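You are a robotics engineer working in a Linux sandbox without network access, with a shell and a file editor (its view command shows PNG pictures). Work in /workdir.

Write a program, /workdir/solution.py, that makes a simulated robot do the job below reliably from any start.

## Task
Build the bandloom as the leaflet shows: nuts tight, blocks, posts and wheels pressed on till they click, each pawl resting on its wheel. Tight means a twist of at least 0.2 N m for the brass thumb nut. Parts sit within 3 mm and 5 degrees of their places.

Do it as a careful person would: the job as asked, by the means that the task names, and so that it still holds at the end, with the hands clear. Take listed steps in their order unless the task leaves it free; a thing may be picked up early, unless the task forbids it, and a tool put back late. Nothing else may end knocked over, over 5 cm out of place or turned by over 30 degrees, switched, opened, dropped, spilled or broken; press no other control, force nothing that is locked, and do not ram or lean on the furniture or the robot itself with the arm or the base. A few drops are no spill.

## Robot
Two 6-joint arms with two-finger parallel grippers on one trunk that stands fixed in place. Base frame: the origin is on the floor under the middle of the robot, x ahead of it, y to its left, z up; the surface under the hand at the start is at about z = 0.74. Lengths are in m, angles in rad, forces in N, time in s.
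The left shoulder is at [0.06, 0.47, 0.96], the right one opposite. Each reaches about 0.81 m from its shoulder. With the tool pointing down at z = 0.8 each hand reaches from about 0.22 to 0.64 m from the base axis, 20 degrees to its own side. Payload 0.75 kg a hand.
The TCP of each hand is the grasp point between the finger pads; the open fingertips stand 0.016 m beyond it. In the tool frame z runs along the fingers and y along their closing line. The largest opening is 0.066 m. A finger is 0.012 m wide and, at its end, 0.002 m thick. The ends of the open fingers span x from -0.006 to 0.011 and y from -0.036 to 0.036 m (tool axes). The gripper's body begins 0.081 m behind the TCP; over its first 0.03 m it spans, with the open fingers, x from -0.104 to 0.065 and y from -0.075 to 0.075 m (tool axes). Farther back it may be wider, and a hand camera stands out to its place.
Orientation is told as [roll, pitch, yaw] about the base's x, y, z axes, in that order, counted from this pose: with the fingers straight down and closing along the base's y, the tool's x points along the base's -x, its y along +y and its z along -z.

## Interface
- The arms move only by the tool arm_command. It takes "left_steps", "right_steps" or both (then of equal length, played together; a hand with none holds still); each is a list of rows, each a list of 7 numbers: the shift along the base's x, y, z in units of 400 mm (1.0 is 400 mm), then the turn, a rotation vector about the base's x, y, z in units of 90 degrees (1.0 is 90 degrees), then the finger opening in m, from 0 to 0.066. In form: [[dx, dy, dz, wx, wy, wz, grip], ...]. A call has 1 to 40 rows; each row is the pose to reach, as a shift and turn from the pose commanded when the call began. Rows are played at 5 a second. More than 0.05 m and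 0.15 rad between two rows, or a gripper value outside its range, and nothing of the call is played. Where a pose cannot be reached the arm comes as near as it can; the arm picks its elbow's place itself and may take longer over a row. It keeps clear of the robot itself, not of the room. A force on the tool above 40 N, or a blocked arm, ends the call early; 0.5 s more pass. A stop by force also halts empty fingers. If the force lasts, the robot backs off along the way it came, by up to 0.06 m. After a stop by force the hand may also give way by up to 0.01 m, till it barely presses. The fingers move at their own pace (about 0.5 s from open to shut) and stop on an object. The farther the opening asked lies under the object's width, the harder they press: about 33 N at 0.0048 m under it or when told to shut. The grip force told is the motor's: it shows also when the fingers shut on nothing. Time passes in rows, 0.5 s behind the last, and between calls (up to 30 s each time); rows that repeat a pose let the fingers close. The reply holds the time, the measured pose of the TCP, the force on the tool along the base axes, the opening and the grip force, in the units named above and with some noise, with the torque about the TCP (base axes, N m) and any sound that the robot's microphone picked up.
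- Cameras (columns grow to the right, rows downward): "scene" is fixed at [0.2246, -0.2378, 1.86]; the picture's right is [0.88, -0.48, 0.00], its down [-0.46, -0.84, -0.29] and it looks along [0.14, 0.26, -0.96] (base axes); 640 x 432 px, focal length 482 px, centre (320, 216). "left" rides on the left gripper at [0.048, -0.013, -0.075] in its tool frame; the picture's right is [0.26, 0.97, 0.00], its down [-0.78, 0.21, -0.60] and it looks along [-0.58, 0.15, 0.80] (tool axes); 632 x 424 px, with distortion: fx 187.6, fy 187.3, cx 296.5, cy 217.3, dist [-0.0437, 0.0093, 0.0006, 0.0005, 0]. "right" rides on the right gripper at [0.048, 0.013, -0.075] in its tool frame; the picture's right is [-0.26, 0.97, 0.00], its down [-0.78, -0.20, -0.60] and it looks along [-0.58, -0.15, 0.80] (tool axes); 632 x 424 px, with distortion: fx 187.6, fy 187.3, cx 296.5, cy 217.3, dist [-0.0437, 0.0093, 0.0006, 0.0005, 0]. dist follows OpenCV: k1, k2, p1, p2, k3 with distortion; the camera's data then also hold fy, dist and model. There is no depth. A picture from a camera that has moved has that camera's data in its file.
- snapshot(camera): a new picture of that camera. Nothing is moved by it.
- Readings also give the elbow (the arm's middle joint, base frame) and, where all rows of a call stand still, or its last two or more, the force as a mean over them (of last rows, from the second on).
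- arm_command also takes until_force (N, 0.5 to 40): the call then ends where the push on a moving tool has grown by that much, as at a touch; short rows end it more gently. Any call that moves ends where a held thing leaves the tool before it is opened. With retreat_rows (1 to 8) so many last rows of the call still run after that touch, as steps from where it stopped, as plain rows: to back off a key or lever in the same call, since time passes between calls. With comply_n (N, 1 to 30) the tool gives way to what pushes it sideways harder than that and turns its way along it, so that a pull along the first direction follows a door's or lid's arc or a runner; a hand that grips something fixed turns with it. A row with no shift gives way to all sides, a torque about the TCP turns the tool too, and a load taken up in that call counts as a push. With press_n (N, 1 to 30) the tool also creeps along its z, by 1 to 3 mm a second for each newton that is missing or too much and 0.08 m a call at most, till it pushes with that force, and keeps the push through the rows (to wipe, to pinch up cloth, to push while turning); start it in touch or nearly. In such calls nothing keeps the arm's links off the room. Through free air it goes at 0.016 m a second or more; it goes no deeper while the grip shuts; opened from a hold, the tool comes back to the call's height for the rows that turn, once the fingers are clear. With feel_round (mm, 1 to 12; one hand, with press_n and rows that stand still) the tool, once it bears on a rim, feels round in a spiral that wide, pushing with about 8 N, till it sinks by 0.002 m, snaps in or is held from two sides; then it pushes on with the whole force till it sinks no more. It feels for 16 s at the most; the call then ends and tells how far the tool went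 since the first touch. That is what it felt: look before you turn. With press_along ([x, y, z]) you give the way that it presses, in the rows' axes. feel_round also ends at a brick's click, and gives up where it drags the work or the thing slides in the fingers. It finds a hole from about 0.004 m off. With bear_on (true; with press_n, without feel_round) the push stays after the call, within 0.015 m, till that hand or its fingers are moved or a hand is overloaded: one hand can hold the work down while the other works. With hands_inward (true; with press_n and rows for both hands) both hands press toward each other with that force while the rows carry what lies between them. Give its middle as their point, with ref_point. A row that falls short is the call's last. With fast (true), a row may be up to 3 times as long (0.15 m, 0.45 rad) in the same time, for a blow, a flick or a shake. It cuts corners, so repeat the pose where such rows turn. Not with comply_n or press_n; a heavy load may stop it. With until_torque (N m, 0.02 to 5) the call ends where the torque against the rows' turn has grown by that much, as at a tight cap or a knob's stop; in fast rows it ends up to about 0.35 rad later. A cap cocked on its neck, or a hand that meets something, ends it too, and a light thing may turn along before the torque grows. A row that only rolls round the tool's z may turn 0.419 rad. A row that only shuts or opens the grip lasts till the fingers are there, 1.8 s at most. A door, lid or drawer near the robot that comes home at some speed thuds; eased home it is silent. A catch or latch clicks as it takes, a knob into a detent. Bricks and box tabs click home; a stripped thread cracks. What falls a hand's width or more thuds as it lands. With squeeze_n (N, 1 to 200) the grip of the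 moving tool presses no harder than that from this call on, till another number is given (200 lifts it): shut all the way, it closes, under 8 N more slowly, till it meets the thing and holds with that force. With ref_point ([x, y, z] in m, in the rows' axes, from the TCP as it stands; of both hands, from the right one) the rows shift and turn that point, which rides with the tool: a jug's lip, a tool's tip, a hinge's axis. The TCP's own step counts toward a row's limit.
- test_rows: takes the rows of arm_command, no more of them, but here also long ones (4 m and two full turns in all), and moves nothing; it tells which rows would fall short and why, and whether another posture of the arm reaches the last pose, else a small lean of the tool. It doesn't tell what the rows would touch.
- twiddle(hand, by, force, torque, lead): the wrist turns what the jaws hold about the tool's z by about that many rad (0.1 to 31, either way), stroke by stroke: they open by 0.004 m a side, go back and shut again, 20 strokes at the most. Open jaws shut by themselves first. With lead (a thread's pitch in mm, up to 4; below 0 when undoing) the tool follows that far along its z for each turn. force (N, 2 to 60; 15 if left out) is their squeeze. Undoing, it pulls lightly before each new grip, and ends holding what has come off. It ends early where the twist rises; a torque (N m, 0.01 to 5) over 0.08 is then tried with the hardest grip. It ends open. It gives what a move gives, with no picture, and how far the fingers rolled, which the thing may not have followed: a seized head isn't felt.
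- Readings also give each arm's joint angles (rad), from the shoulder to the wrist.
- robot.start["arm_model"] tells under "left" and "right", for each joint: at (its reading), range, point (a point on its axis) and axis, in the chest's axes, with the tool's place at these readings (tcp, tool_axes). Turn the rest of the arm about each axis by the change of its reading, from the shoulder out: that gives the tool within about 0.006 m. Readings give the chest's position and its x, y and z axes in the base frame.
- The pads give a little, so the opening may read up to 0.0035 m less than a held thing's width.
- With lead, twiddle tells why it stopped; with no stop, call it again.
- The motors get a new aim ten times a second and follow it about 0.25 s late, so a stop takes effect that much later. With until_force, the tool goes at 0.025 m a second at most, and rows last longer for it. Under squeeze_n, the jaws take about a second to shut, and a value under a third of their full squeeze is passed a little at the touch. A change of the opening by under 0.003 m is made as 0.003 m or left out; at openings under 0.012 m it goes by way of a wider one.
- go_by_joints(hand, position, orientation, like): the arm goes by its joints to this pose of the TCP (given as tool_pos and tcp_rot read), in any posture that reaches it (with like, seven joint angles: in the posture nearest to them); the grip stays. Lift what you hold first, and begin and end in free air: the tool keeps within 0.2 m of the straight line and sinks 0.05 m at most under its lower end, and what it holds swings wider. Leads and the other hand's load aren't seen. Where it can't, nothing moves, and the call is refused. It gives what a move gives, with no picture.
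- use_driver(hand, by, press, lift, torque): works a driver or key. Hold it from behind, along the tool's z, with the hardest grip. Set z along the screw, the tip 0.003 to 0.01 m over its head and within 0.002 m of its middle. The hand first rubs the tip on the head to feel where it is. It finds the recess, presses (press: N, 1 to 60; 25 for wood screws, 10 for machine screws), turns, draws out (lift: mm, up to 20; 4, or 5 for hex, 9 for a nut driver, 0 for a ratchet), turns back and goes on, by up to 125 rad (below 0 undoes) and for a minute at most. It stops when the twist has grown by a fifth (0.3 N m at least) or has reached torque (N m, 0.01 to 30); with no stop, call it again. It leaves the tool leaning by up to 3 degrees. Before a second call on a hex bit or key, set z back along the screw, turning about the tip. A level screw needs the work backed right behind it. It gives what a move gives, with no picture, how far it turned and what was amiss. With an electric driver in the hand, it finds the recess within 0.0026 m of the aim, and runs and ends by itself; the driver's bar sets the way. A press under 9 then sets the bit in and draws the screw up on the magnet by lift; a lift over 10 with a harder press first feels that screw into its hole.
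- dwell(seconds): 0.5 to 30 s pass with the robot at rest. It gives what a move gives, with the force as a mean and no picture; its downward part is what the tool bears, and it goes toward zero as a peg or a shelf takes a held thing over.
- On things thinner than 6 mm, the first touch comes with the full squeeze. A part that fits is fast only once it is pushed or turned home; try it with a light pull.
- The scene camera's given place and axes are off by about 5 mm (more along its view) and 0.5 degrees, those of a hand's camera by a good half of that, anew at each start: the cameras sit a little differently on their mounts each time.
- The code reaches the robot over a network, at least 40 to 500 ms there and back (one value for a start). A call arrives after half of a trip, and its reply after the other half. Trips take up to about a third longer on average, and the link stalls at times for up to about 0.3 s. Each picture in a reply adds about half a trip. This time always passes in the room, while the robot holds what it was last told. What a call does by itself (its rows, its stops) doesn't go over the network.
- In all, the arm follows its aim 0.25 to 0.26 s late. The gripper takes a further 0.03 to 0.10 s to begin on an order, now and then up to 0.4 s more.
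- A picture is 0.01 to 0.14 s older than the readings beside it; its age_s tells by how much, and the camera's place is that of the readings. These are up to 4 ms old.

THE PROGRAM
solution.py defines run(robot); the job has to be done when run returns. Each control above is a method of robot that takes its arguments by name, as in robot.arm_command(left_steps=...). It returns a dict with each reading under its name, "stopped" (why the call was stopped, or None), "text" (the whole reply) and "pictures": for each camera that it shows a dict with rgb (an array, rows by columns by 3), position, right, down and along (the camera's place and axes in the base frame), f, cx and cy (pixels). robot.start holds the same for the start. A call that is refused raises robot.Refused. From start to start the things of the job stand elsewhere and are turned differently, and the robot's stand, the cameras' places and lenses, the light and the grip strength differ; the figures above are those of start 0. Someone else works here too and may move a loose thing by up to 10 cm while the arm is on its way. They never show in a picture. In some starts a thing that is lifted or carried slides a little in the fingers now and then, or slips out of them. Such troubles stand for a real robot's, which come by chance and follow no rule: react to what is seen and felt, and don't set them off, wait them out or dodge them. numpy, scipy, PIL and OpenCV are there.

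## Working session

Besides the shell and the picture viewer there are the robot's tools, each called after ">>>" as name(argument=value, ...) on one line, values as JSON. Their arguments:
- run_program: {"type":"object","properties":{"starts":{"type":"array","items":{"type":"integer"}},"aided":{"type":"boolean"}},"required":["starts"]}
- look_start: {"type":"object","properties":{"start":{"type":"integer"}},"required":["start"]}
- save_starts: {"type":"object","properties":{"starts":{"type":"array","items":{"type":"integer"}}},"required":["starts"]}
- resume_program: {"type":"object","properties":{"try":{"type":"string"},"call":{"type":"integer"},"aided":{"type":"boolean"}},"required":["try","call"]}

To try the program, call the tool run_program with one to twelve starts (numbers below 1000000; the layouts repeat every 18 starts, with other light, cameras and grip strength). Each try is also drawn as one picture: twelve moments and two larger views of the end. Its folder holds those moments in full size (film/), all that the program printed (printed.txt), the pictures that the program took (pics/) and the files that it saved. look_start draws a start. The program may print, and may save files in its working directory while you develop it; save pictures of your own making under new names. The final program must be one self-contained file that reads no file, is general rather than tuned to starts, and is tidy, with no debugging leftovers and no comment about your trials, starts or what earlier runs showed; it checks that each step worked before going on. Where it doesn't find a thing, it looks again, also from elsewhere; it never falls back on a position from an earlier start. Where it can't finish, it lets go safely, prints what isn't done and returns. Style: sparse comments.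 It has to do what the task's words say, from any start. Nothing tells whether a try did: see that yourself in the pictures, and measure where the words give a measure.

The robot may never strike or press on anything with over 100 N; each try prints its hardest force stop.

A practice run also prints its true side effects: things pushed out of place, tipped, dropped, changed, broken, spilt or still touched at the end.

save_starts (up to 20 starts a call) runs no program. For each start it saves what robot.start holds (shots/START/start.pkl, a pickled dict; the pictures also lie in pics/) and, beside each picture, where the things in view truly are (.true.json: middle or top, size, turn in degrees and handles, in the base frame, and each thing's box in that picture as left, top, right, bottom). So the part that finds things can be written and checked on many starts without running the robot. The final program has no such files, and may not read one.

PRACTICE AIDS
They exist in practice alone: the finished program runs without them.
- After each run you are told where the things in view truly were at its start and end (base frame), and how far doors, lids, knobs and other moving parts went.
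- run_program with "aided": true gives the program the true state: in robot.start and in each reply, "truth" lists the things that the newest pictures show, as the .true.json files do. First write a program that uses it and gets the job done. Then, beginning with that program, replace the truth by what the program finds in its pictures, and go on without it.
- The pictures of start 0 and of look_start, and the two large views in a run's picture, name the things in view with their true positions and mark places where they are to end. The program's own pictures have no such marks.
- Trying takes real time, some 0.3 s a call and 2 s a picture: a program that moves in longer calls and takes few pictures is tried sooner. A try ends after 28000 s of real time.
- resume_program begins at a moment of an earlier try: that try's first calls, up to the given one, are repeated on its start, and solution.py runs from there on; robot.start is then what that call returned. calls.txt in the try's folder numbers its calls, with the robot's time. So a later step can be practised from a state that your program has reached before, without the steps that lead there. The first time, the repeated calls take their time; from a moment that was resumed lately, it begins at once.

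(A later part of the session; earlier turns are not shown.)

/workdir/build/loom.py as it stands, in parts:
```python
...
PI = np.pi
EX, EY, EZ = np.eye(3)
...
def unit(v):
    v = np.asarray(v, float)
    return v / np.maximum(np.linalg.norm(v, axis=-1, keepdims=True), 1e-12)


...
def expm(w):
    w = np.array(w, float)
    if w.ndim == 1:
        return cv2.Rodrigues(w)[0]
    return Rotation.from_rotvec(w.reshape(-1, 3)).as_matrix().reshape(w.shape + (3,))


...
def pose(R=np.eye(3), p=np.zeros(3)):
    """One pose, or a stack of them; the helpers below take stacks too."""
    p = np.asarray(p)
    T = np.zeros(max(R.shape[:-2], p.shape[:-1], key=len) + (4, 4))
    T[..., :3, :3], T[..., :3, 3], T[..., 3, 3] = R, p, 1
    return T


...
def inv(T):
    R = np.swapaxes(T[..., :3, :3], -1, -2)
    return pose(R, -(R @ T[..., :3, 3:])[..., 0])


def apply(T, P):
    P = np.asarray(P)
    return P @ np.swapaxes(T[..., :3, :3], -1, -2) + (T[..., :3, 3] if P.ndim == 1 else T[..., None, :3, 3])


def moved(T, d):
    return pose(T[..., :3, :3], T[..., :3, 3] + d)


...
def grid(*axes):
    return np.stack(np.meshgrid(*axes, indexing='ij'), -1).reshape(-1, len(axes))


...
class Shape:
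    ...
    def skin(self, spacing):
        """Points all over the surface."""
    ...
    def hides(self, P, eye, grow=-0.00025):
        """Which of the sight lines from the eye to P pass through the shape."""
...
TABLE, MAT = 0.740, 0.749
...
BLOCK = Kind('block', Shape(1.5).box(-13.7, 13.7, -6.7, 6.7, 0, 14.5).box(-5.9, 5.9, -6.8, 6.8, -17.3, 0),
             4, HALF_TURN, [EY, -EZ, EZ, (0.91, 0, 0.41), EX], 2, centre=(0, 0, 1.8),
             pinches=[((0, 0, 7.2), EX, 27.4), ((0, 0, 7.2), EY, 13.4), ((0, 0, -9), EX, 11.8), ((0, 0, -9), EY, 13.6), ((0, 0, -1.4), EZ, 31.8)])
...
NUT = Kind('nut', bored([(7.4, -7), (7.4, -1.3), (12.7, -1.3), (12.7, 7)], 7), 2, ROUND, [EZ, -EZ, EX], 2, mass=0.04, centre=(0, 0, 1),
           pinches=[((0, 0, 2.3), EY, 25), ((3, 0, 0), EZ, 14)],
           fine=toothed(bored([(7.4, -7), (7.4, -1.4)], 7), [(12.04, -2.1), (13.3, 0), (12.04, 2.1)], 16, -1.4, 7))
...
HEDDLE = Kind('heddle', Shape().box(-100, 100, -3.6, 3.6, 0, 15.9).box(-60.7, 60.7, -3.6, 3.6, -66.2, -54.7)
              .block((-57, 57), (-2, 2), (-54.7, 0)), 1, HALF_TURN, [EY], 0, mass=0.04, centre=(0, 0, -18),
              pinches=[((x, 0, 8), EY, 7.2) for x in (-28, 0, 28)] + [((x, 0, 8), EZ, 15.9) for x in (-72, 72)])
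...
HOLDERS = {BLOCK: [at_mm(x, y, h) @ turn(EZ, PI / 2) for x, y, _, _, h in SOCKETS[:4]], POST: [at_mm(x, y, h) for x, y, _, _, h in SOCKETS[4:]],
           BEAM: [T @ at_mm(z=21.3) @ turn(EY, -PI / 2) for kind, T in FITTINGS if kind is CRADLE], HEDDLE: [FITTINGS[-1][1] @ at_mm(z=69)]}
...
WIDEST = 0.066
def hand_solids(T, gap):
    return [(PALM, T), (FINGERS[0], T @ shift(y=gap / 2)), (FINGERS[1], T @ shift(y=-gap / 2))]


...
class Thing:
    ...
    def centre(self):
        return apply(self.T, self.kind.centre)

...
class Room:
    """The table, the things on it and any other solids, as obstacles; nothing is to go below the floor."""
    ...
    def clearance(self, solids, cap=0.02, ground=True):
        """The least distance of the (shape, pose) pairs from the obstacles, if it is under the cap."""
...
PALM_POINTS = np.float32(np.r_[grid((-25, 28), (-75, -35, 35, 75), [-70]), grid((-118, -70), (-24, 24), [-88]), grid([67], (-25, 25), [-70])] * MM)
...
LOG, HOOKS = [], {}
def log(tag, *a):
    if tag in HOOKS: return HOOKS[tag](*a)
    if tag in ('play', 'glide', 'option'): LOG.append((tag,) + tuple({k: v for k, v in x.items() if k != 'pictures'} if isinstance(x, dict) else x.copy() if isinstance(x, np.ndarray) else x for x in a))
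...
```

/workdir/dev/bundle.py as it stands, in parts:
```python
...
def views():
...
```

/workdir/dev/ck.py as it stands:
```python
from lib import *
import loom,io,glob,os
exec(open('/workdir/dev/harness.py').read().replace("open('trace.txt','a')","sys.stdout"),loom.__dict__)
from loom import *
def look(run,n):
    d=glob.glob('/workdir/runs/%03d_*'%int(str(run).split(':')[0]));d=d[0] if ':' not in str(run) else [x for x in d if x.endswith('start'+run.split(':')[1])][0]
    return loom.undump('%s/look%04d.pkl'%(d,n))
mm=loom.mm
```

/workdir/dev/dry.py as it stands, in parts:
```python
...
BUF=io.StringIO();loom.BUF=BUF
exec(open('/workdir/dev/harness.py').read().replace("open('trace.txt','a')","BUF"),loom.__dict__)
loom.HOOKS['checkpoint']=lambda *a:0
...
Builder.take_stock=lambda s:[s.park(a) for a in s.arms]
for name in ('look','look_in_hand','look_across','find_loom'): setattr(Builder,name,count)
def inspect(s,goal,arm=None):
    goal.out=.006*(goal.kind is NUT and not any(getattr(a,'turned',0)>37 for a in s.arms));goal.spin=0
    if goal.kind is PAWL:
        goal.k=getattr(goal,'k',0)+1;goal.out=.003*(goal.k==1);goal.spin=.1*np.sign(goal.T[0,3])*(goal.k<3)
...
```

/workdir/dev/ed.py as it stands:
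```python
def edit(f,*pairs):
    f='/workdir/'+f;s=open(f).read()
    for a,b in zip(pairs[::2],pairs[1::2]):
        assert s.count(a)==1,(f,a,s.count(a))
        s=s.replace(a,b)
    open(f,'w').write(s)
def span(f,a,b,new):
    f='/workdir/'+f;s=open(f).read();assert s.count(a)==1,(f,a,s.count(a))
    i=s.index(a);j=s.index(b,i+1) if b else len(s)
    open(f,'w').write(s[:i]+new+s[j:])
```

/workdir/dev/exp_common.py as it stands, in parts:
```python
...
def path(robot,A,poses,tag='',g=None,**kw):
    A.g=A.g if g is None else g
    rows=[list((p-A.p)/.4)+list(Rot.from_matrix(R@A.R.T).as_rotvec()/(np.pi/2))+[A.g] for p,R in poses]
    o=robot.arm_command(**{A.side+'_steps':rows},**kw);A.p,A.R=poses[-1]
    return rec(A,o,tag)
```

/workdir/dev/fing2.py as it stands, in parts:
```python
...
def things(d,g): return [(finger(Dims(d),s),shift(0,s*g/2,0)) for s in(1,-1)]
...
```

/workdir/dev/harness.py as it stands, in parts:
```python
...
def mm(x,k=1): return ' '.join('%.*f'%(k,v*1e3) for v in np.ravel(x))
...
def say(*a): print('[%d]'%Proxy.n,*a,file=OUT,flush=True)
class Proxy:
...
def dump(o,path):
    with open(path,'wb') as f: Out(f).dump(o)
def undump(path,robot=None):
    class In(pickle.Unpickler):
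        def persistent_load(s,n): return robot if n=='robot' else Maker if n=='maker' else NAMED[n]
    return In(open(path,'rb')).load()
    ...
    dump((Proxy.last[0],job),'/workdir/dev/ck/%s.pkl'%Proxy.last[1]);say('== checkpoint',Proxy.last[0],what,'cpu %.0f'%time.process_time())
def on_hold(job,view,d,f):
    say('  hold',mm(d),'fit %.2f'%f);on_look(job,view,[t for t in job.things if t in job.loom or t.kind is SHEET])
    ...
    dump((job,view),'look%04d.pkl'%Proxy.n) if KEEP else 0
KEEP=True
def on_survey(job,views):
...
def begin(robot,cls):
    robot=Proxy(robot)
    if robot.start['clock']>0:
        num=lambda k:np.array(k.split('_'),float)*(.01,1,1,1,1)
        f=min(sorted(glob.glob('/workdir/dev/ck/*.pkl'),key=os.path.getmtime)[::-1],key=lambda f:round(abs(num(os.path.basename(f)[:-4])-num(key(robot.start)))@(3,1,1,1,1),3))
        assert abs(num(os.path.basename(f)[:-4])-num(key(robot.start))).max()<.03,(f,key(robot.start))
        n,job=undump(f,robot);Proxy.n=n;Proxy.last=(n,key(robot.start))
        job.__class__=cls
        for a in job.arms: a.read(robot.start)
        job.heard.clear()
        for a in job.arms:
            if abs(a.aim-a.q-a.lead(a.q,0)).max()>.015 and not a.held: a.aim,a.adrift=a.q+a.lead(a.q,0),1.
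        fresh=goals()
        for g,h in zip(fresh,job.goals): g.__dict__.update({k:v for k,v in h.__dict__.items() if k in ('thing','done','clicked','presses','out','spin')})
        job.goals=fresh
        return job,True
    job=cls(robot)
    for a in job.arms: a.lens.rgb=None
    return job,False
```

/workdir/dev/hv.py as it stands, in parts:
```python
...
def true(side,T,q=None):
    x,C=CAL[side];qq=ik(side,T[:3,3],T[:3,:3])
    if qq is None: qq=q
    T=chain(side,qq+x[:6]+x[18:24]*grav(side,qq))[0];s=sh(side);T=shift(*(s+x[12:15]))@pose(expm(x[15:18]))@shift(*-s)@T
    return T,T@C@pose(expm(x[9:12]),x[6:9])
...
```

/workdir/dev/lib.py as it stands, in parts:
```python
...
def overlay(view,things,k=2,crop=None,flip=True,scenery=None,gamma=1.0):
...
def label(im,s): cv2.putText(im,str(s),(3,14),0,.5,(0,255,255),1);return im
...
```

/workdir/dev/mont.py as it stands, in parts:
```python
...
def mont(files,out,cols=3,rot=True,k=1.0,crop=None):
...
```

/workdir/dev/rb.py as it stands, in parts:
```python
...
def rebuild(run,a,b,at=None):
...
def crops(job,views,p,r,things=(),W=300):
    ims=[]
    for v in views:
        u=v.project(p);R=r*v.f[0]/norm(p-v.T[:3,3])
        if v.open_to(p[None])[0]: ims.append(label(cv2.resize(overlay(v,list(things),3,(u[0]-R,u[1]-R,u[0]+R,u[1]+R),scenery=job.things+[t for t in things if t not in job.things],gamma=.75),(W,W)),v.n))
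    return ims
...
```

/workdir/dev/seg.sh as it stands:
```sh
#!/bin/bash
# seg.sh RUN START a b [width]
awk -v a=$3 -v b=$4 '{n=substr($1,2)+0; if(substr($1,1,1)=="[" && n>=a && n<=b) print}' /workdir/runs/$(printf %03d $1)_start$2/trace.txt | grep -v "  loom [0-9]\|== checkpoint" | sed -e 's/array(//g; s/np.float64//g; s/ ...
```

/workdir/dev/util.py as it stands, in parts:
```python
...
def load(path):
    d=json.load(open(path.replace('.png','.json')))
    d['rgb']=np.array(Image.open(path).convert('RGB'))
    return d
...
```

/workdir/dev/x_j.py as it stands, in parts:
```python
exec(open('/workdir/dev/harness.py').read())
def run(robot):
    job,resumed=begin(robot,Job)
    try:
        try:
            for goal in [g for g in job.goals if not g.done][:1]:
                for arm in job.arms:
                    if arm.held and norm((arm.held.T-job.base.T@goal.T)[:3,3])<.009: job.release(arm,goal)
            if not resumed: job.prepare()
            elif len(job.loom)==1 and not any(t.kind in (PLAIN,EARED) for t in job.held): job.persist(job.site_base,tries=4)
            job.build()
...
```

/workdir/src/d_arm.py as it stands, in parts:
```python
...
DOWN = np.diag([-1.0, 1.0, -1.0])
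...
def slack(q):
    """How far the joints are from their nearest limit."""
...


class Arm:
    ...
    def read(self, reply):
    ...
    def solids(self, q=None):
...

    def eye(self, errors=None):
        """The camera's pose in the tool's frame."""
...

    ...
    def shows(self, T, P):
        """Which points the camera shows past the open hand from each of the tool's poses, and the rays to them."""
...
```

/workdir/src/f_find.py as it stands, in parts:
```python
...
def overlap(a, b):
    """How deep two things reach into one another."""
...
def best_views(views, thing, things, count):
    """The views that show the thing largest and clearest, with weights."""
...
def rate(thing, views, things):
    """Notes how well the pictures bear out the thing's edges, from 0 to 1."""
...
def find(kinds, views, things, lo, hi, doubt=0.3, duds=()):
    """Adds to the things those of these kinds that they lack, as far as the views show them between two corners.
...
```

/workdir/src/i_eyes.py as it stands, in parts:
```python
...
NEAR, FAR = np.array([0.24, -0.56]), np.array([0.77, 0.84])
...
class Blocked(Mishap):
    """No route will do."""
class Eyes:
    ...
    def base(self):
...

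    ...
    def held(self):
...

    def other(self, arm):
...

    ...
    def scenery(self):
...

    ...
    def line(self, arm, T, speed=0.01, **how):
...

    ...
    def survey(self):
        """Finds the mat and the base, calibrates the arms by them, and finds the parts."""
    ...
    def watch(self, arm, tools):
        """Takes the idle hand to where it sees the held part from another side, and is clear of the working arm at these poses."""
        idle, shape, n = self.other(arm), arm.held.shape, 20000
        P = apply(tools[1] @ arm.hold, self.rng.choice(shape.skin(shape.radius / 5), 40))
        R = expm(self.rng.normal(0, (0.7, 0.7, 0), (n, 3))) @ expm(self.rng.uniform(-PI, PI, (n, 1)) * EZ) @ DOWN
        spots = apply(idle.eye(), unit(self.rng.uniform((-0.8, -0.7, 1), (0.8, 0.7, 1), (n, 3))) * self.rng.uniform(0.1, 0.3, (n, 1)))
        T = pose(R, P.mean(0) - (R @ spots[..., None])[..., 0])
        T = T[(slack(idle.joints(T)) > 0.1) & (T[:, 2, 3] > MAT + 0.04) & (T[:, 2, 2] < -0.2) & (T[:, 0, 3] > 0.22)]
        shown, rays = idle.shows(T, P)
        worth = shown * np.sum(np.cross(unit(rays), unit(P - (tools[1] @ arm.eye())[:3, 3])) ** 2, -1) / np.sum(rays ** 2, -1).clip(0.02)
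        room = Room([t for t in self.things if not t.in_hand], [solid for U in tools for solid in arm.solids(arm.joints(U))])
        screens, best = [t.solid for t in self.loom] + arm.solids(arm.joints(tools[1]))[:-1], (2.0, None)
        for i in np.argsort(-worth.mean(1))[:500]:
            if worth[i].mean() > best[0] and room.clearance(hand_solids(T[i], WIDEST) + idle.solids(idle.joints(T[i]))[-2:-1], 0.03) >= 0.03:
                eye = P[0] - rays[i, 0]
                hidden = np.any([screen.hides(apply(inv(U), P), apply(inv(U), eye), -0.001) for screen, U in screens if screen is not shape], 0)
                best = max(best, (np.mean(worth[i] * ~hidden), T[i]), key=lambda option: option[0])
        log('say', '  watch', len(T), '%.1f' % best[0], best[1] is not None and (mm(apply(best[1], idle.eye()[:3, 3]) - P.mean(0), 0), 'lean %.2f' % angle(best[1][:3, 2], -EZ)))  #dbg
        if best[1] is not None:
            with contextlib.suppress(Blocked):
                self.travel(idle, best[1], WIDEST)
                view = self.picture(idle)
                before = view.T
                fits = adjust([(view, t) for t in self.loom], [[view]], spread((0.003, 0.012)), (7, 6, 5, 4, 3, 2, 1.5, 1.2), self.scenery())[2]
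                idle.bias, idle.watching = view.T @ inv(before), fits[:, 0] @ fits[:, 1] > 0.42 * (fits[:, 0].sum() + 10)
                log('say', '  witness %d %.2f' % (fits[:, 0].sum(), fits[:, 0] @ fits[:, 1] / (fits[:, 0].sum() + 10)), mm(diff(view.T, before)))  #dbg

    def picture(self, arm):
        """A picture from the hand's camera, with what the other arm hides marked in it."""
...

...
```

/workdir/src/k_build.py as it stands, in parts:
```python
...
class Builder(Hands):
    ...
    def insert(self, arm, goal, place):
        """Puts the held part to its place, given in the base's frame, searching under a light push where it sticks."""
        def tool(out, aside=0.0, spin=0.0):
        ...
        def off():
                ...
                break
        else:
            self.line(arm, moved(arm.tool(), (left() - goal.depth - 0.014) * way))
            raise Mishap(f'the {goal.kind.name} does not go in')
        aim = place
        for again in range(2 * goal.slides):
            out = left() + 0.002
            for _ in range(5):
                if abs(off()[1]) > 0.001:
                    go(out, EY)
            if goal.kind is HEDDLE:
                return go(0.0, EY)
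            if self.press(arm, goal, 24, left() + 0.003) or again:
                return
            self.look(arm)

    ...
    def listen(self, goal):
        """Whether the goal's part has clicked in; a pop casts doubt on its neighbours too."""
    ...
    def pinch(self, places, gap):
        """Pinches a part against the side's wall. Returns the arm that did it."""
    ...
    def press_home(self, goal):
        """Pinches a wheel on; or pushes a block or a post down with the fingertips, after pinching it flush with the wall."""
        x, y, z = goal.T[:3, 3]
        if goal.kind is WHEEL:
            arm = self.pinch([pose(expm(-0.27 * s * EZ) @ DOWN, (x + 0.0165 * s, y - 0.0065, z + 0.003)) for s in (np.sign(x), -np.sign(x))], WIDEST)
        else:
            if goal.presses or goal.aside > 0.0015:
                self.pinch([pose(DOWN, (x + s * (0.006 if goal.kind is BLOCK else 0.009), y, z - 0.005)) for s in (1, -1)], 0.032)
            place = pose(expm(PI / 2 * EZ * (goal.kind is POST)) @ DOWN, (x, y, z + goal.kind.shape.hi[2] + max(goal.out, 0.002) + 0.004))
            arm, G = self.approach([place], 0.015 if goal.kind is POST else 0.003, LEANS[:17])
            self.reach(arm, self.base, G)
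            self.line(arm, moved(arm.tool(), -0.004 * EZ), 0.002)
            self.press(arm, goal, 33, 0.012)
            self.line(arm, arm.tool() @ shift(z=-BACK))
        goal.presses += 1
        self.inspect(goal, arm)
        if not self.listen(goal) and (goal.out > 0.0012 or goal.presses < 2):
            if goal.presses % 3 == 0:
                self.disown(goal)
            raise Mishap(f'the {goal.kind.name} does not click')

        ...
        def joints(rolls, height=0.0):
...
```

```bash
cd /workdir; df -h /workdir | tail -1; du -sh runs; cat > /tmp/e3.py <<'EOF'
import sys;sys.path.insert(0,'dev')
from ed import *
edit('src/k_build.py',"                if abs(off()[1]) > 0.001:\n","                if abs(off()[1]) > 0.001 and not self.listen(goal):\n")
span('dev/harness.py',"def on_hold(","KEEP=True",'''def on_hold(job,views,d,f):
    say('  hold',mm(d),'fit %.2f'%f,*(['%.2f'%rate(copy.copy(job.held[0]),[v],[t for t in job.scenery() if not t.in_hand]) for v in views] if len(views)>1 else []));on_look(job,views,[])
def on_look(job,views,marks):
    views[0].second=views[1:]
    dump((job,views[0]),'look%04d.pkl'%Proxy.n) if KEEP else 0
    views[0].second=[]
''')
edit('dev/harness.py',"'presses','out','spin')","'presses','out','spin','aside')")
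edit('dev/dry.py',"for name in ('look','look_in_hand','look_across','find_loom'): setattr(Builder,name,count)",
"for name in ('look','look_in_hand','look_across','find_loom'): setattr(Builder,name,count)\ndef picture(*a): loom.say('  posted');raise Blocked()\nBuilder.picture=picture",
"goal.out=.006*","goal.aside=.002;goal.out=.006*")
EOF
python /tmp/e3.py; python build.py dev/x_j.py; cd dev; (python dry.py 0 9 > /tmp/d1.txt 2>&1 &) ; python dry.py 2 17; sleep 5; cat /tmp/d1.txt; grep -h "watch\|posted" /tmp/dry0.txt | cut -c1-100 | paste - - | head -40
```

```text
/dev/vda        252G   17G   65G  20% /
13G	runs
2 125s 886 7380 227 base [0.497 0.172] -97 str 4.1 site 6 closes 39 oor 0 ['no way for the left arm', 'no way for the left arm', 'no way for the left arm', 'no way for the left arm', 'no way for the left arm', 'GAVE UP post [0.39 0.18 0.84][0. 0. 1.]']
17 84s 805 6794 204 base [0.471 0.204] 175 str 0.7 site 3 closes 34 oor 0 ['no way for the left arm', 'no way for the left arm', 'no way for the left arm', 'no way for the left arm', 'no way for the left arm', 'GAVE UP post [0.47 0.14 0.84][-0.  0.  1.]', 'no way to move the post', 'no way to move the post']
0 149s 817 6644 216 base [0.449 0.109] -97 str 3.8 site 5 closes 37 oor 0 ['no way for the left arm', 'no way for the left arm', 'no way for the left arm', 'no way for the left arm', 'no way for the left arm', 'GAVE UP post [0.51 0.1  0.84][ 0. -0.  1.]']
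[0]   watch 1385 18.4 ('-160 -126 69', 'lean 0.88')	[0]   posted
[0]   watch 2767 17.6 ('76 -220 68', 'lean 1.12')	[0]   posted
[0]   watch 1454 4.8 ('-88 -235 96', 'lean 0.76')	[0]   posted
[0]   watch 2045 2.0 False	[0]   watch 1119 14.3 ('-183 -8 117', 'lean 0.78')
[0]   posted	[0]   watch 3091 17.6 ('77 -136 123', 'lean 0.94')
[0]   posted	[0]   watch 505 12.5 ('-206 -41 114', 'lean 1.01')
[0]   posted	[0]   watch 5094 2.0 False
[0]   watch 344 15.6 ('-89 -186 102', 'lean 0.70')	[0]   posted
[0]   watch 3999 36.5 ('-52 -143 23', 'lean 1.12')	[0]   posted
[0]   watch 773 12.5 ('-38 -227 123', 'lean 1.36')	[0]   posted
[0]   watch 5469 2.0 False	[0]   watch 727 19.6 ('-30 -117 157', 'lean 0.80')
[0]   posted	[0]   watch 5421 2.0 False
[0]   watch 1161 2.0 False	[0]   watch 4827 2.0 False
[0]   watch 1610 20.8 ('36 -156 138', 'lean 1.18')	[0]   posted
[0]   watch 2908 2.0 False	[0]   watch 3305 2.0 False
[0]   watch 2741 17.5 ('-187 -53 89', 'lean 0.91')	[0]   posted
```

```bash
cd /workdir; cat > /tmp/e3.py <<'EOF'
import sys;sys.path.insert(0,'dev')
from ed import *
span('src/i_eyes.py',"        idle, shape, n = self.other(arm), arm.held.shape, 20000","        log('say', '  watch'",'''        idle, shape, n = self.other(arm), arm.held.shape, 15000
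        room = Room([t for t in self.things if not t.in_hand], [solid for U in tools for solid in arm.solids(arm.joints(U))])
        P = apply(tools[1] @ arm.hold, self.rng.choice(shape.skin(shape.radius / 5), 40))
        R = expm(self.rng.normal(0, (0.7, 0.7, 0), (n, 3))) @ expm(self.rng.uniform(-PI, PI, (n, 1)) * EZ) @ DOWN
        spots = apply(idle.eye(), unit(self.rng.uniform((-0.8, -0.7, 1), (0.8, 0.7, 1), (n, 3))) * self.rng.uniform(0.11, 0.3, (n, 1)))
        T = pose(R, P.mean(0) - (R @ spots[..., None])[..., 0])
        T = T[(slack(idle.joints(T)) > 0.1) & (T[:, 2, 2] < -0.2) & (T[:, 0, 3] > 0.22)]
        outline = apply(T, np.r_[PALM_POINTS, grid([0], (-0.04, 0.04), (-0.03, 0.016))])
        gaps = KDTree(room.middles).query(outline, distance_upper_bound=0.05)[0]
        T = T[np.minimum(gaps, outline[..., 2] - MAT).min(1) > 0.036]
        shown, rays = idle.shows(T, P)
        worth = shown * np.sum(np.cross(unit(rays), unit(P - (tools[1] @ arm.eye())[:3, 3])) ** 2, -1) / np.sum(rays ** 2, -1).clip(0.02)
        screens = [t.solid for t in self.loom if overlap(t, arm.held) > -0.15] + arm.solids(arm.joints(tools[1]))[1:-1]
        best = 2.0, None
        for i in np.argsort(-worth.mean(1))[:150]:
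            if worth[i].mean() > best[0]:
                hidden = np.any([screen.hides(apply(inv(U), P), apply(inv(U), P[0] - rays[i, 0]), -0.001) for screen, U in screens], 0)
                merit = np.mean(worth[i] * ~hidden)
                if merit > best[0] and room.clearance(hand_solids(T[i], WIDEST) + idle.solids(idle.joints(T[i]))[-2:-1], 0.025) >= 0.025:
                    best = merit, T[i]
''')
edit('src/k_build.py',"                self.pinch([pose(DOWN, (x + s * (0.006 if goal.kind is BLOCK else 0.009), y, z - 0.005)) for s in (1, -1)], 0.032)\n",
"                arm = self.pinch([pose(DOWN, (x + s * (0.006 if goal.kind is BLOCK else 0.009), y, z - 0.005)) for s in (1, -1)], 0.032)\n                self.line(arm, moved(arm.tool(), 0.75 * goal.kind.shape.hi[2] * EZ))\n")
EOF
python /tmp/e3.py; python build.py dev/x_j.py; cd dev; (python dry.py 0 9 > /tmp/d1.txt 2>&1 &) ; python dry.py 2 17; sleep 10; cat /tmp/d1.txt; grep -h "watch\|plan" /tmp/dry0.txt | grep -B1 watch | grep -v "^--" | cut -c4-100 | paste - - | head -40
```

```text
2 57s 905 7782 228 base [0.497 0.172] -97 str 4.1 site 6 closes 39 oor 0 []
17 38s 857 7150 208 base [0.471 0.204] 175 str 0.7 site 3 closes 34 oor 0 ['no way to move the post', 'no way to move the post']
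0 53s 886 7272 220 base [0.449 0.109] -97 str 3.8 site 5 closes 37 oor 0 []
9 48s 862 7045 211 base [0.482 0.197] -6 str 6.0 site 4 closes 35 oor 0 ['no way for the left arm']
 plan plain side 0.2 ['L13']	   watch 262 17.5 ('-134 -159 88', 'lean 0.40')
 plan eared side 0.0 ['L13']	   watch 510 18.2 ('26 -188 96', 'lean 0.81')
 plan nut 0.3 ['L25']	   watch 267 7.7 ('18 -268 51', 'lean 1.14')
 plan nut 0.3 ['L25']	   watch 216 12.7 ('-89 -119 190', 'lean 0.55')
 plan brace 0.0 ['L11']	   watch 339 20.1 ('-167 -86 79', 'lean 0.82')
 plan brace 0.1 ['L11']	   watch 442 18.2 ('65 -154 89', 'lean 0.60')
 plan beam 0.0 ['L28']	   watch 151 11.1 ('-173 -72 117', 'lean 0.73')
 plan beam 0.1 ['R28']	   watch 258 16.3 ('88 72 129', 'lean 0.78')
 plan block 0.2 ['L13']	   watch 111 19.3 ('-148 -124 38', 'lean 1.22')
 plan block 1.4 ['L13']	   watch 1330 35.4 ('-22 -137 44', 'lean 0.89')
 plan block 0.2 ['L13']	   watch 140 16.2 ('-193 -54 80', 'lean 1.18')
 plan block 0.2 ['L13']	   watch 366 27.4 ('91 -133 10', 'lean 1.11')
 plan wheel 0.4 ['L31']	   watch 171 22.8 ('-9 -89 163', 'lean 0.82')
 plan wheel 1.6 ['R31']	   watch 831 20.1 ('55 91 148', 'lean 0.51')
 plan pawl 1.9 ['L12']	   watch 81 16.0 ('-171 -113 55', 'lean 1.15')
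 plan pawl 0.9 ['L8']	   watch 570 28.9 ('73 -50 137', 'lean 0.94')
 plan post 0.2 ['L16']	   watch 397 23.2 ('-31 -157 126', 'lean 1.13')
 plan post 0.0 ['L16']	   watch 279 21.0 ('-188 -52 42', 'lean 1.03')
 plan bobbin 0.9 ['R32']	   watch 433 29.2 ('2 110 101', 'lean 1.06')
 plan heddle 0.0 ['L7']	   watch 559 17.7 ('24 -179 58', 'lean 0.95')
```

```bash
cd /workdir/dev; grep -B3 -A3 "MISHAP" /tmp/dry9.txt | cut -c1-150; cat > t_nut.py <<'EOF'
from rb import *
job,views=rebuild('40:35',461,467);t=[t for t in job.things if t.lost][-1];others=[x for x in job.things if x is not t]
print([(x.kind.name,x.centre.round(3)) for x in job.things if x.kind is NUT],t.centre)
B=inv(job.base.T)
HOOKS['option']=lambda name,T,fit,sup,merit:print(name,mm(apply(B,T[:3,3]),0),(B@T)[:3,2].round(2),'%.2f %.2f %.2f'%(fit,sup,merit))
lo,hi=(np.clip(t.centre[:2]+s*(.02+t.shape.radius/2),NEAR,FAR) for s in (-1,1));n=len(others)
find([t.kind],views,others,lo-.05,hi+.05,.1)
print(mm(apply(B,t.centre),0))
EOF
python t_nut.py; ./seg.sh 40 35 195 235 120; ./seg.sh 40 35 440 470 150 | tail -12; grep -i "nut" /workdir/runs/040_start35/*.txt | grep -v trace | tail -5 | cut -c1-400
```

```text
[0]   pinch 12.0 0.2 -0.0 0.0 -0.0 0.1 0.1 -0.0
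[0]   approach left inf [0. 0. 0.] 134 -119 72
[0] NOROUTE slack -0.34 clear [0.02, 0.014, 0.014, 0.02] [0.02, 0.014, 0.015, 0.02] [-0.8  0.7  1.2  0.5  0.9  2.3] [-0.6  1.2  0.2  0.   1.8 -2.1]
[0] MISHAP no way for the left arm
[0] plan post 4.2 ['R16', 'L16']
[0]   seen 0.0 0.0 0.0 0.0 0.0 0.0 fit 1.00
[0]   seen 0.0 0.0 0.0 0.0 0.0 0.0 fit 1.00
[('nut', array([0.464, 0.189, 0.782])), ('nut', array([0.465, 0.179, 0.784]))] [0.4646 0.1789 0.7841]
nut 37 20 17 [-0.06  0.16  0.99] 0.17 0.07 -0.61
nut 16 41 12 [0.03 0.06 1.  ] 0.34 0.09 -1.50
nut -22 37 14 [0.13 0.01 0.99] 0.15 0.05 -1.69
nut 25 23 23 [-0.19  0.08  0.98] 0.19 -0.08 -0.74
nut 55 77 13 [-0.2   0.23 -0.95] 0.24 0.02 -0.61
nut 36 11 31 [ 0.03 -0.93  0.38] 0.20 -0.14 -0.99
nut 21 44 22 [-0.37 -0.75  0.55] 0.64 0.21 -0.00
nut -28 46 16 [-0.01 -0.96  0.26] 0.23 -0.15 -1.85
nut 20 24 25 [ 0.95 -0.17 -0.26] 0.25 -0.01 -0.61
nut 43 78 31 [ 0.03 -0.99 -0.11] 0.35 0.08 -0.42
nut 21 44 22 [-0.37 -0.75  0.55] 0.64 0.21 -0.00
-1 29 20
[196] hover -0.2 0.4 11.7 1.9 4.6 -2.0
[197] tap -0.8 1.2 11.2 8.1 5.6 2.0 [-1.8 0.1 9.1]
[199] hold 0.4 0.0 -0.6 -17.4 54.6 3.7 fit 0.68
[199] spiral 2.3 2.2 12.0 -30.4 49.5 -2.7 [ 2.8 -2.2 3.9]
[200] tap 0.3 1.7 11.4 7.5 3.9 0.7 [-0.1 0.5 8.4]
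[202] hold -0.1 0.0 0.2 1.9 37.1 0.6 fit 0.71
[202] spiral 0.7 2.3 11.5 -21.0 28.6 0.1 [-6.1 3.1 9.1]
[203] tap -1.8 1.8 11.4 9.2 10.7 4.1 [-0.9 0.4 6.9]
[205] hold -0.1 0.1 0.1 -5.5 -4.4 0.8 fit 0.72
[209] hover 2.4 -1.8 12.3 -1.3 -7.4 -0.3
[210] tap -0.2 0.0 11.3 4.6 4.0 -1.6 [-1.6 1.4 7.5]
[212] hold 0.2 0.2 -0.1 -19.7 41.1 4.0 fit 0.71
[212] spiral 7.9 0.2 6.1 -29.3 22.9 -6.9 [-9.6 3.6 8.6]
[213] tap 6.9 3.9 2.0 -3.4 -9.0 -7.2 [-4.9 1. 6.1]
[214] tap 6.4 4.5 1.8 5.0 -13.8 -11.3 [-1.7 -0.2 11. ]
[215] hold 0.5 -0.4 -1.5 -1.1 345.8 -1.8 fit 0.66
[215] in 7.6 4.6 3.3 -293.6 156.8 -12.9
[218] sight 1 0.46
[218] placed 3.8 0.1 10.3 -13.6 -17.7 0.0 nut
[228] sight 4 0.22
[228] placed -1.4 -0.2 1.6 -2.0 45.9 0.0 nut
[228] MISHAP the nut is not in its place
[229] loom fit 0.79 0.80 -0.6 0.0 0.0 -0.0 0.0 6.0
[229] lost nut [0.4756 0.187 0.784 ]
[446] twist 1.06 0.30 3.4 0.1 14.4 25.2
[450] sight 1 0.60
[450] placed 0.4 -1.1 2.4 5.3 -26.6 0.0 nut
[453] loom fit 0.80 0.80 -1.0 -0.9 0.1 0.0 0.1 1.3
[453] lost block [ 0.5809 -0.2478 0.7513]
[460] refind block 0.02 0.67 [([ 0.5817, -0.2511, 0.7505]), 1.0)]
[460] lost nut [0.4646 0.1789 0.7841]
[467] refind nut 0.02 0.57 [([0.4639, 0.19 , 0.7832]), 1.0)]
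[467] plan nut 12.0 []
[467] MISHAP no way to move the nut
[468] loom fit 0.80 0.79 0.2 1.1 0.1 0.0 0.1 -1.1
[468] lost nut [0.4639 0.19 0.7832]
/workdir/runs/040_start35/printed.txt:undone ['nut', 'brace', 'brace', 'beam', 'beam', 'block', 'block', 'block', 'block', 'wheel', 'wheel', 'pawl', 'pawl', 'post', 'post', 'bobbin', 'heddle']
```

```bash
cd /workdir/dev; ./seg.sh 40 27 2025 2217 170 | grep -v "loom fit" | head -50; grep -c . /workdir/runs/040_start27/calls.txt; ls /workdir/runs/040_start27 | grep -v look; python - <<'EOF'
import json,glob
for f in sorted(glob.glob('/workdir/shots/27/*true.json')+glob.glob('/workdir/shots/27/pics/*true.json')+glob.glob('/workdir/shots/9/pics/*scene*true.json'))[:1]:
    for t in json.load(open(f)):
        if 'heddle' in str(t): print(t)
EOF
```

```text
[2025] sight 1 0.71
[2025] placed -0.3 0.2 1.4 -4.7 6.3 0.0 bobbin
[2028] plan heddle 0.2 ['L7']
[2030] seen 0.2 1.0 0.2 -8.0 -28.3 -8.9 fit 0.41
[2032] seen -1.6 0.2 0.3 -0.8 -30.3 -1.3 fit 0.42
[2037] close left heddle miss -7.1 -0.5 -17.0 5.5 -35.0 0.4 gap 17.6 7.2 0.5
[2039] MISHAP the fingers missed the heddle
[2041] lost heddle [0.5545 0.3428 0.8009]
[2049] refind heddle 0.02 0.50 []
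[2061] refind heddle 0.11 0.60 [([0.5582, 0.3431, 0.8038]), (-0.07))]
[2061] plan heddle 0.2 ['L7']
[2063] seen -0.5 2.5 0.1 12.7 8.8 23.5 fit 0.36
[2065] seen 1.6 0.1 -0.0 3.2 -31.1 -3.0 fit 0.33
[2065] MISHAP the heddle is not where it was
[2067] lost heddle [0.5576 0.3459 0.8039]
[2076] refind heddle 0.02 0.66 []
[2089] refind heddle 0.11 0.61 [([0.5511, 0.343 , 0.7965]), (-0.05))]
[2089] plan heddle 0.2 ['L7']
[2091] seen 1.6 2.3 0.2 -9.3 -19.3 50.4 fit 0.28
[2091] MISHAP the heddle is not where it was
[2093] lost heddle [0.5511 0.343 0.7965]
[2101] refind heddle 0.02 0.60 []
[2113] refind heddle 0.11 0.58 []
[2147] search [('heddle', [ 0.6453, -0.4913, 0.7436]), (0.04))]
[2147] plan heddle 3.3 ['R16', 'L7']
[2149] seen -2.1 -1.7 -0.3 -12.7 -1.8 1.3 fit 0.41
[2151] seen 2.0 -0.9 -0.5 -15.6 3.9 -10.2 fit 0.45
[2154] close right heddle miss 0.3 0.0 -0.4 2.7 5.3 1.9 gap 0.0 15.9 26.3
[2156] MISHAP the fingers missed the heddle
[2158] lost heddle [ 0.645 -0.4939 0.7433]
[2168] refind heddle 0.02 0.35 []
[2181] refind heddle 0.11 0.29 []
[2214] search [('heddle', [ 0.3705, -0.4886, 0.74 ]), (-0.23))]
[2214] plan heddle 12.0 []
[2214] aside [ 0.3575 -0.49 ] 74.4 0.77 0.74
[2214] plan heddle 12.0 []
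[2214] MISHAP the heddle cannot be got at
[2215] plan heddle 12.0 []
[2215] aside [ 0.3575 -0.49 ] 74.4 0.72 0.74
[2215] plan heddle 12.0 []
[2215] MISHAP the heddle cannot be got at
[2216] plan heddle 12.0 []
[2216] aside [ 0.3575 -0.49 ] 74.4 0.74 0.74
[2216] plan heddle 12.0 []
[2216] MISHAP the heddle cannot be got at
[2217] plan heddle 12.0 []
[2217] aside [ 0.3575 -0.49 ] 74.4 0.76 0.74
[2217] plan heddle 12.0 []
[2217] MISHAP the heddle cannot be got at
[2217] GAVE UP the heddle cannot be got at
2217
calls.txt
film
film.png
log.pkl
pics
printed.txt
solution.py
survey.pkl
trace.txt
```

```bash
cd /workdir/dev; cat > t_hd.py <<'EOF'
from ck import *
ims=[]
for n in (2030,2032,2063,2091):
    job,v=look('40:27',n);t=[t for t in job.things if t.kind is HEDDLE][0]
    print(n,t.T[:3,3].round(4),t.T[:3,:3].round(2).ravel(), (job.things[0].T@HOLDERS[HEDDLE][0])[:3,3].round(4))
    ims.append(label(overlay(v,[t],1.25,(0,0,632,424),scenery=job.scenery(),gamma=.8),n))
mont(ims,'/tmp/a.png',2)
EOF
python t_hd.py
```

```text
2030 [0.555  0.3428 0.8186] [ 1.    0.02 -0.03 -0.02  1.    0.02  0.03 -0.01  1.  ] [0.5553 0.3398 0.8181]
2032 [0.5534 0.3431 0.8189] [ 1.    0.02 -0.06 -0.02  1.    0.02  0.06 -0.01  1.  ] [0.5553 0.3398 0.8181]
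2063 [0.5577 0.3465 0.8219] [ 1.   -0.03  0.01  0.03  1.    0.03 -0.01 -0.03  1.  ] [0.5553 0.3398 0.8181]
2091 [0.5532 0.3456 0.8146] [ 1.   -0.03  0.01  0.03  1.    0.02 -0.01 -0.02  1.  ] [0.5553 0.3398 0.8181]
```

View /tmp/a.png

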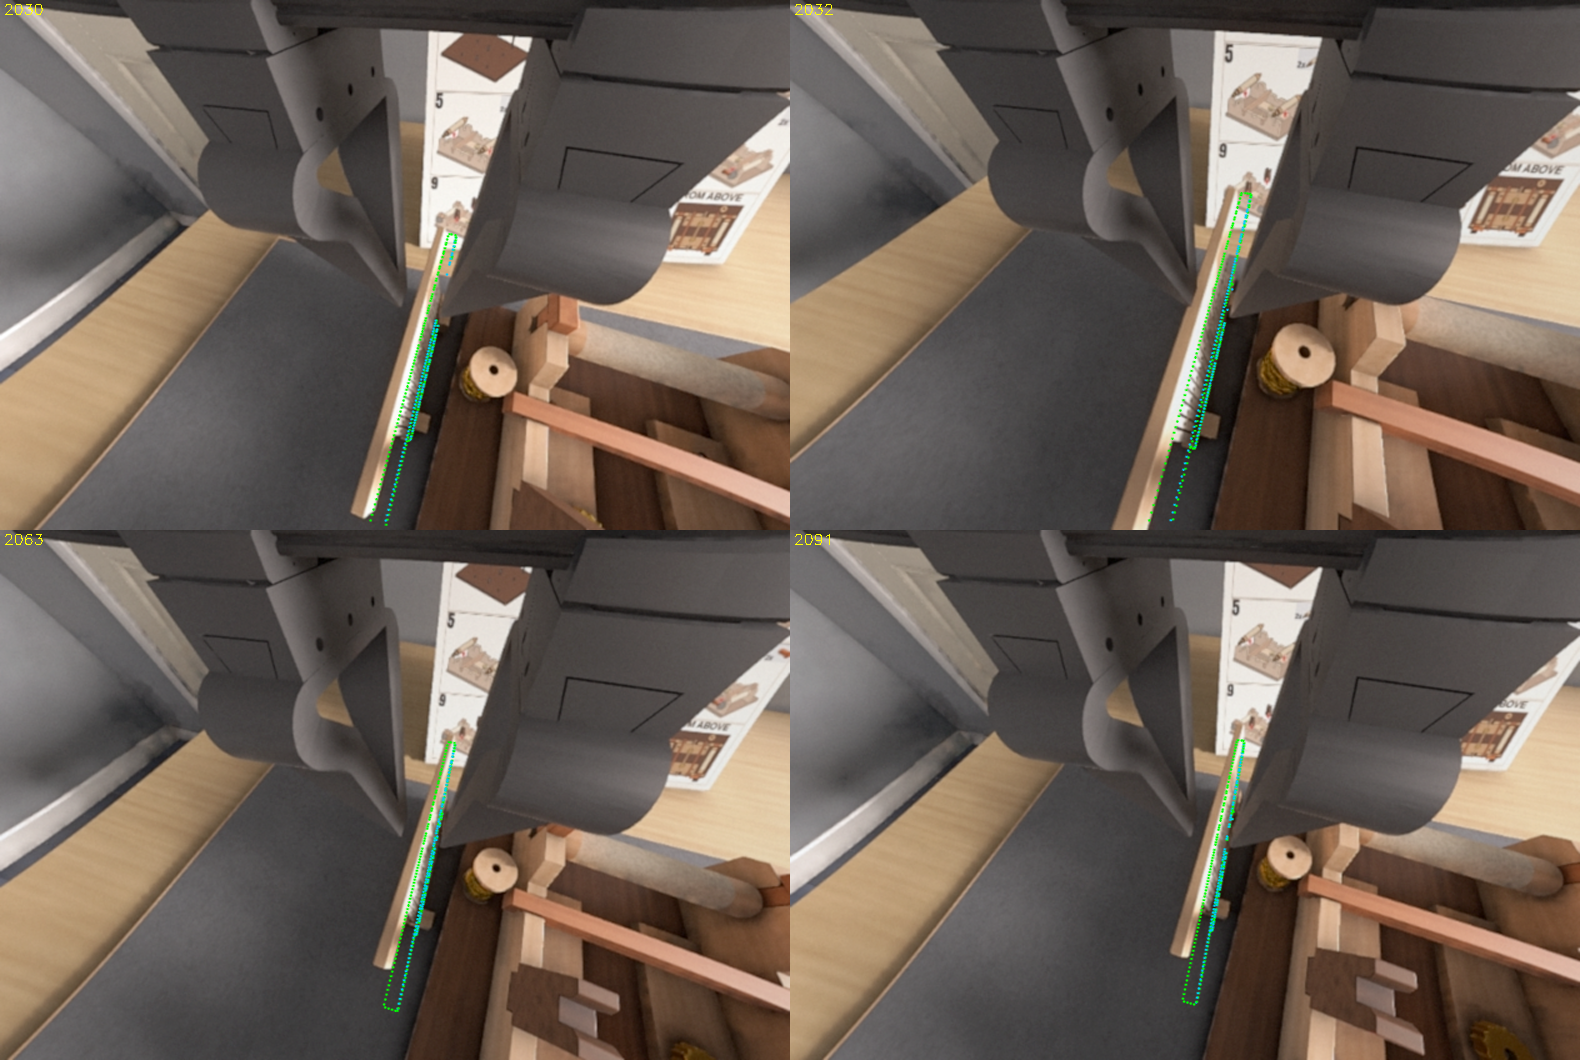

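```bash
cd /workdir/dev; cat > t_seen.py <<'EOF'
import glob,collections,numpy as np,sys
R=collections.defaultdict(list);Bad=[]
for d in sum((sorted(glob.glob('/workdir/runs/%03d_*'%int(r))) for r in sys.argv[1:]),[]):
    f=[];L=open(d+'/trace.txt').read().splitlines()
    for i,l in enumerate(L):
        w=l.split()
        if len(w)<2: continue
        if w[1]=='plan': kind=w[2];f=[]
        elif w[1]=='seen': f.append(float(w[-1]))
        elif w[1]=='close' and f:
            bad=any('missed' in x for x in L[i:i+3])
            (Bad.append((d[-10:],w[0],kind,f)) if bad else R[kind].append(min(f)));f=[]
for k,v in R.items(): print(k,len(v),np.sort(v)[:7],np.median(v))
for b in Bad: print(b)
EOF
python t_seen.py 39 40; cat > t_hd2.py <<'EOF'
from rb import *
job,views=loom.undump('/workdir/runs/040_start27/survey.pkl');t=[t for t in job.things if t.kind is HEDDLE][0]
print(t.T.round(3),t.fit,t.merit)
mont(crops(job,best_views(views,t,job.things,4)[0] if [setattr(v,'n',0) for v in views] else 0,t.centre,.11,[t],390),'/tmp/a.png',4)
EOF
python t_hd2.py; grep -n "site\|aside" /workdir/runs/040_start27/trace.txt | cut -c1-150
```

```text
nut 53 [0.37 0.43 0.5  0.5  0.5  0.51 0.51] 0.6
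block 69 [0.39 0.41 0.42 0.49 0.5  0.5  0.5 ] 0.62
wheel 30 [0.4  0.41 0.44 0.46 0.47 0.48 0.51] 0.545
plain 21 [0.5  0.53 0.59 0.63 0.64 0.69 0.69] 0.71
eared 17 [0.49 0.58 0.64 0.65 0.67 0.68 0.69] 0.72
brace 32 [0.54 0.55 0.56 0.56 0.58 0.58 0.59] 0.65
beam 25 [0.59 0.6  0.61 0.63 0.66 0.66 0.67] 0.7
pawl 39 [0.35 0.39 0.44 0.46 0.48 0.49 0.5 ] 0.64
post 22 [0.25 0.33 0.4  0.45 0.46 0.49 0.51] 0.55
bobbin 7 [0.46 0.58 0.63 0.64 0.7  0.7  0.75] 0.64
heddle 6 [0.55 0.58 0.58 0.59 0.6  0.66] 0.585
('039_start0', '[893]', 'block', [0.67, 0.68])
('40_start22', '[1741]', 'post', [0.36, 0.29])
('40_start23', '[1838]', 'plain', [0.56, 0.54])
('40_start24', '[805]', 'brace', [0.35, 0.54])
('40_start27', '[2037]', 'heddle', [0.41, 0.42])
('40_start27', '[2154]', 'heddle', [0.41, 0.45])
('40_start30', '[414]', 'nut', [0.43, 0.44])
('40_start33', '[999]', 'block', [0.49, 0.52])
[[ 1.     0.011 -0.001  0.555]
 [-0.011  1.     0.007  0.342]
 [ 0.001 -0.007  1.     0.818]
 [ 0.     0.     0.     1.   ]] 0.6737559001387794 0.37683011157878077
40:[136] site 8.386287928308631 0 -61 21 -30 100 0 stretch 103.47139454214154 5.860159849782817 ['nut', 'nut']
41:[136] aside [0.3575 0.38  ] 39.1 0.16 0.7488582289605912
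55:[152] == checkpoint 151 site cpu 58
57:[154] site 7.718069374303906 0 -61 21 -30 100 0 stretch 104.17441272946074 5.898196779875364 ['nut']
58:[154] aside [0.5075 0.515 ] 39.5 0.11 0.7488582289605912
71:[169] site 7.788068460283154 0 -61 21 -30 100 0 stretch 104.60481671812506 5.958624914665428 ['nut']
72:[169] aside [0.5075 0.515 ] 39.5 0.11 0.7488582289605912
86:[184] == checkpoint 183 site cpu 63
88:[186] site 7.0170496039705945 0 -61 21 -30 100 0 stretch 103.94465507499176 5.896144393008816 []
92:[199] == checkpoint 197 site cpu 65
94:[201] site 6.274559170934054 -70 -76 8 0 0 0 stretch 5.704620104528125 5.704620104528125 []
459:[877] aside [0.5525 0.47  ] 23.6 0.65 0.7488582289605912
718:[1181] aside [ 0.4925 -0.205 ] 42.2 0.12 0.7488582289605912
736:[1198] aside [0.3725 0.395 ] 42.0 0.26 0.7488582289605912
903:[1407] aside [ 0.4925 -0.205 ] 42.2 0.12 0.7488582289605912
921:[1425] aside [ 0.5375 -0.385 ] 47.2 0.18 0.74
939:[1443] aside [0.5525 0.41  ] 42.4 0.16 0.7488582289605912
1546:[2214] aside [ 0.3575 -0.49  ] 74.4 0.77 0.74
1551:[2215] aside [ 0.3575 -0.49  ] 74.4 0.72 0.74
1556:[2216] aside [ 0.3575 -0.49  ] 74.4 0.74 0.74
1561:[2217] aside [ 0.3575 -0.49  ] 74.4 0.76 0.74
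```

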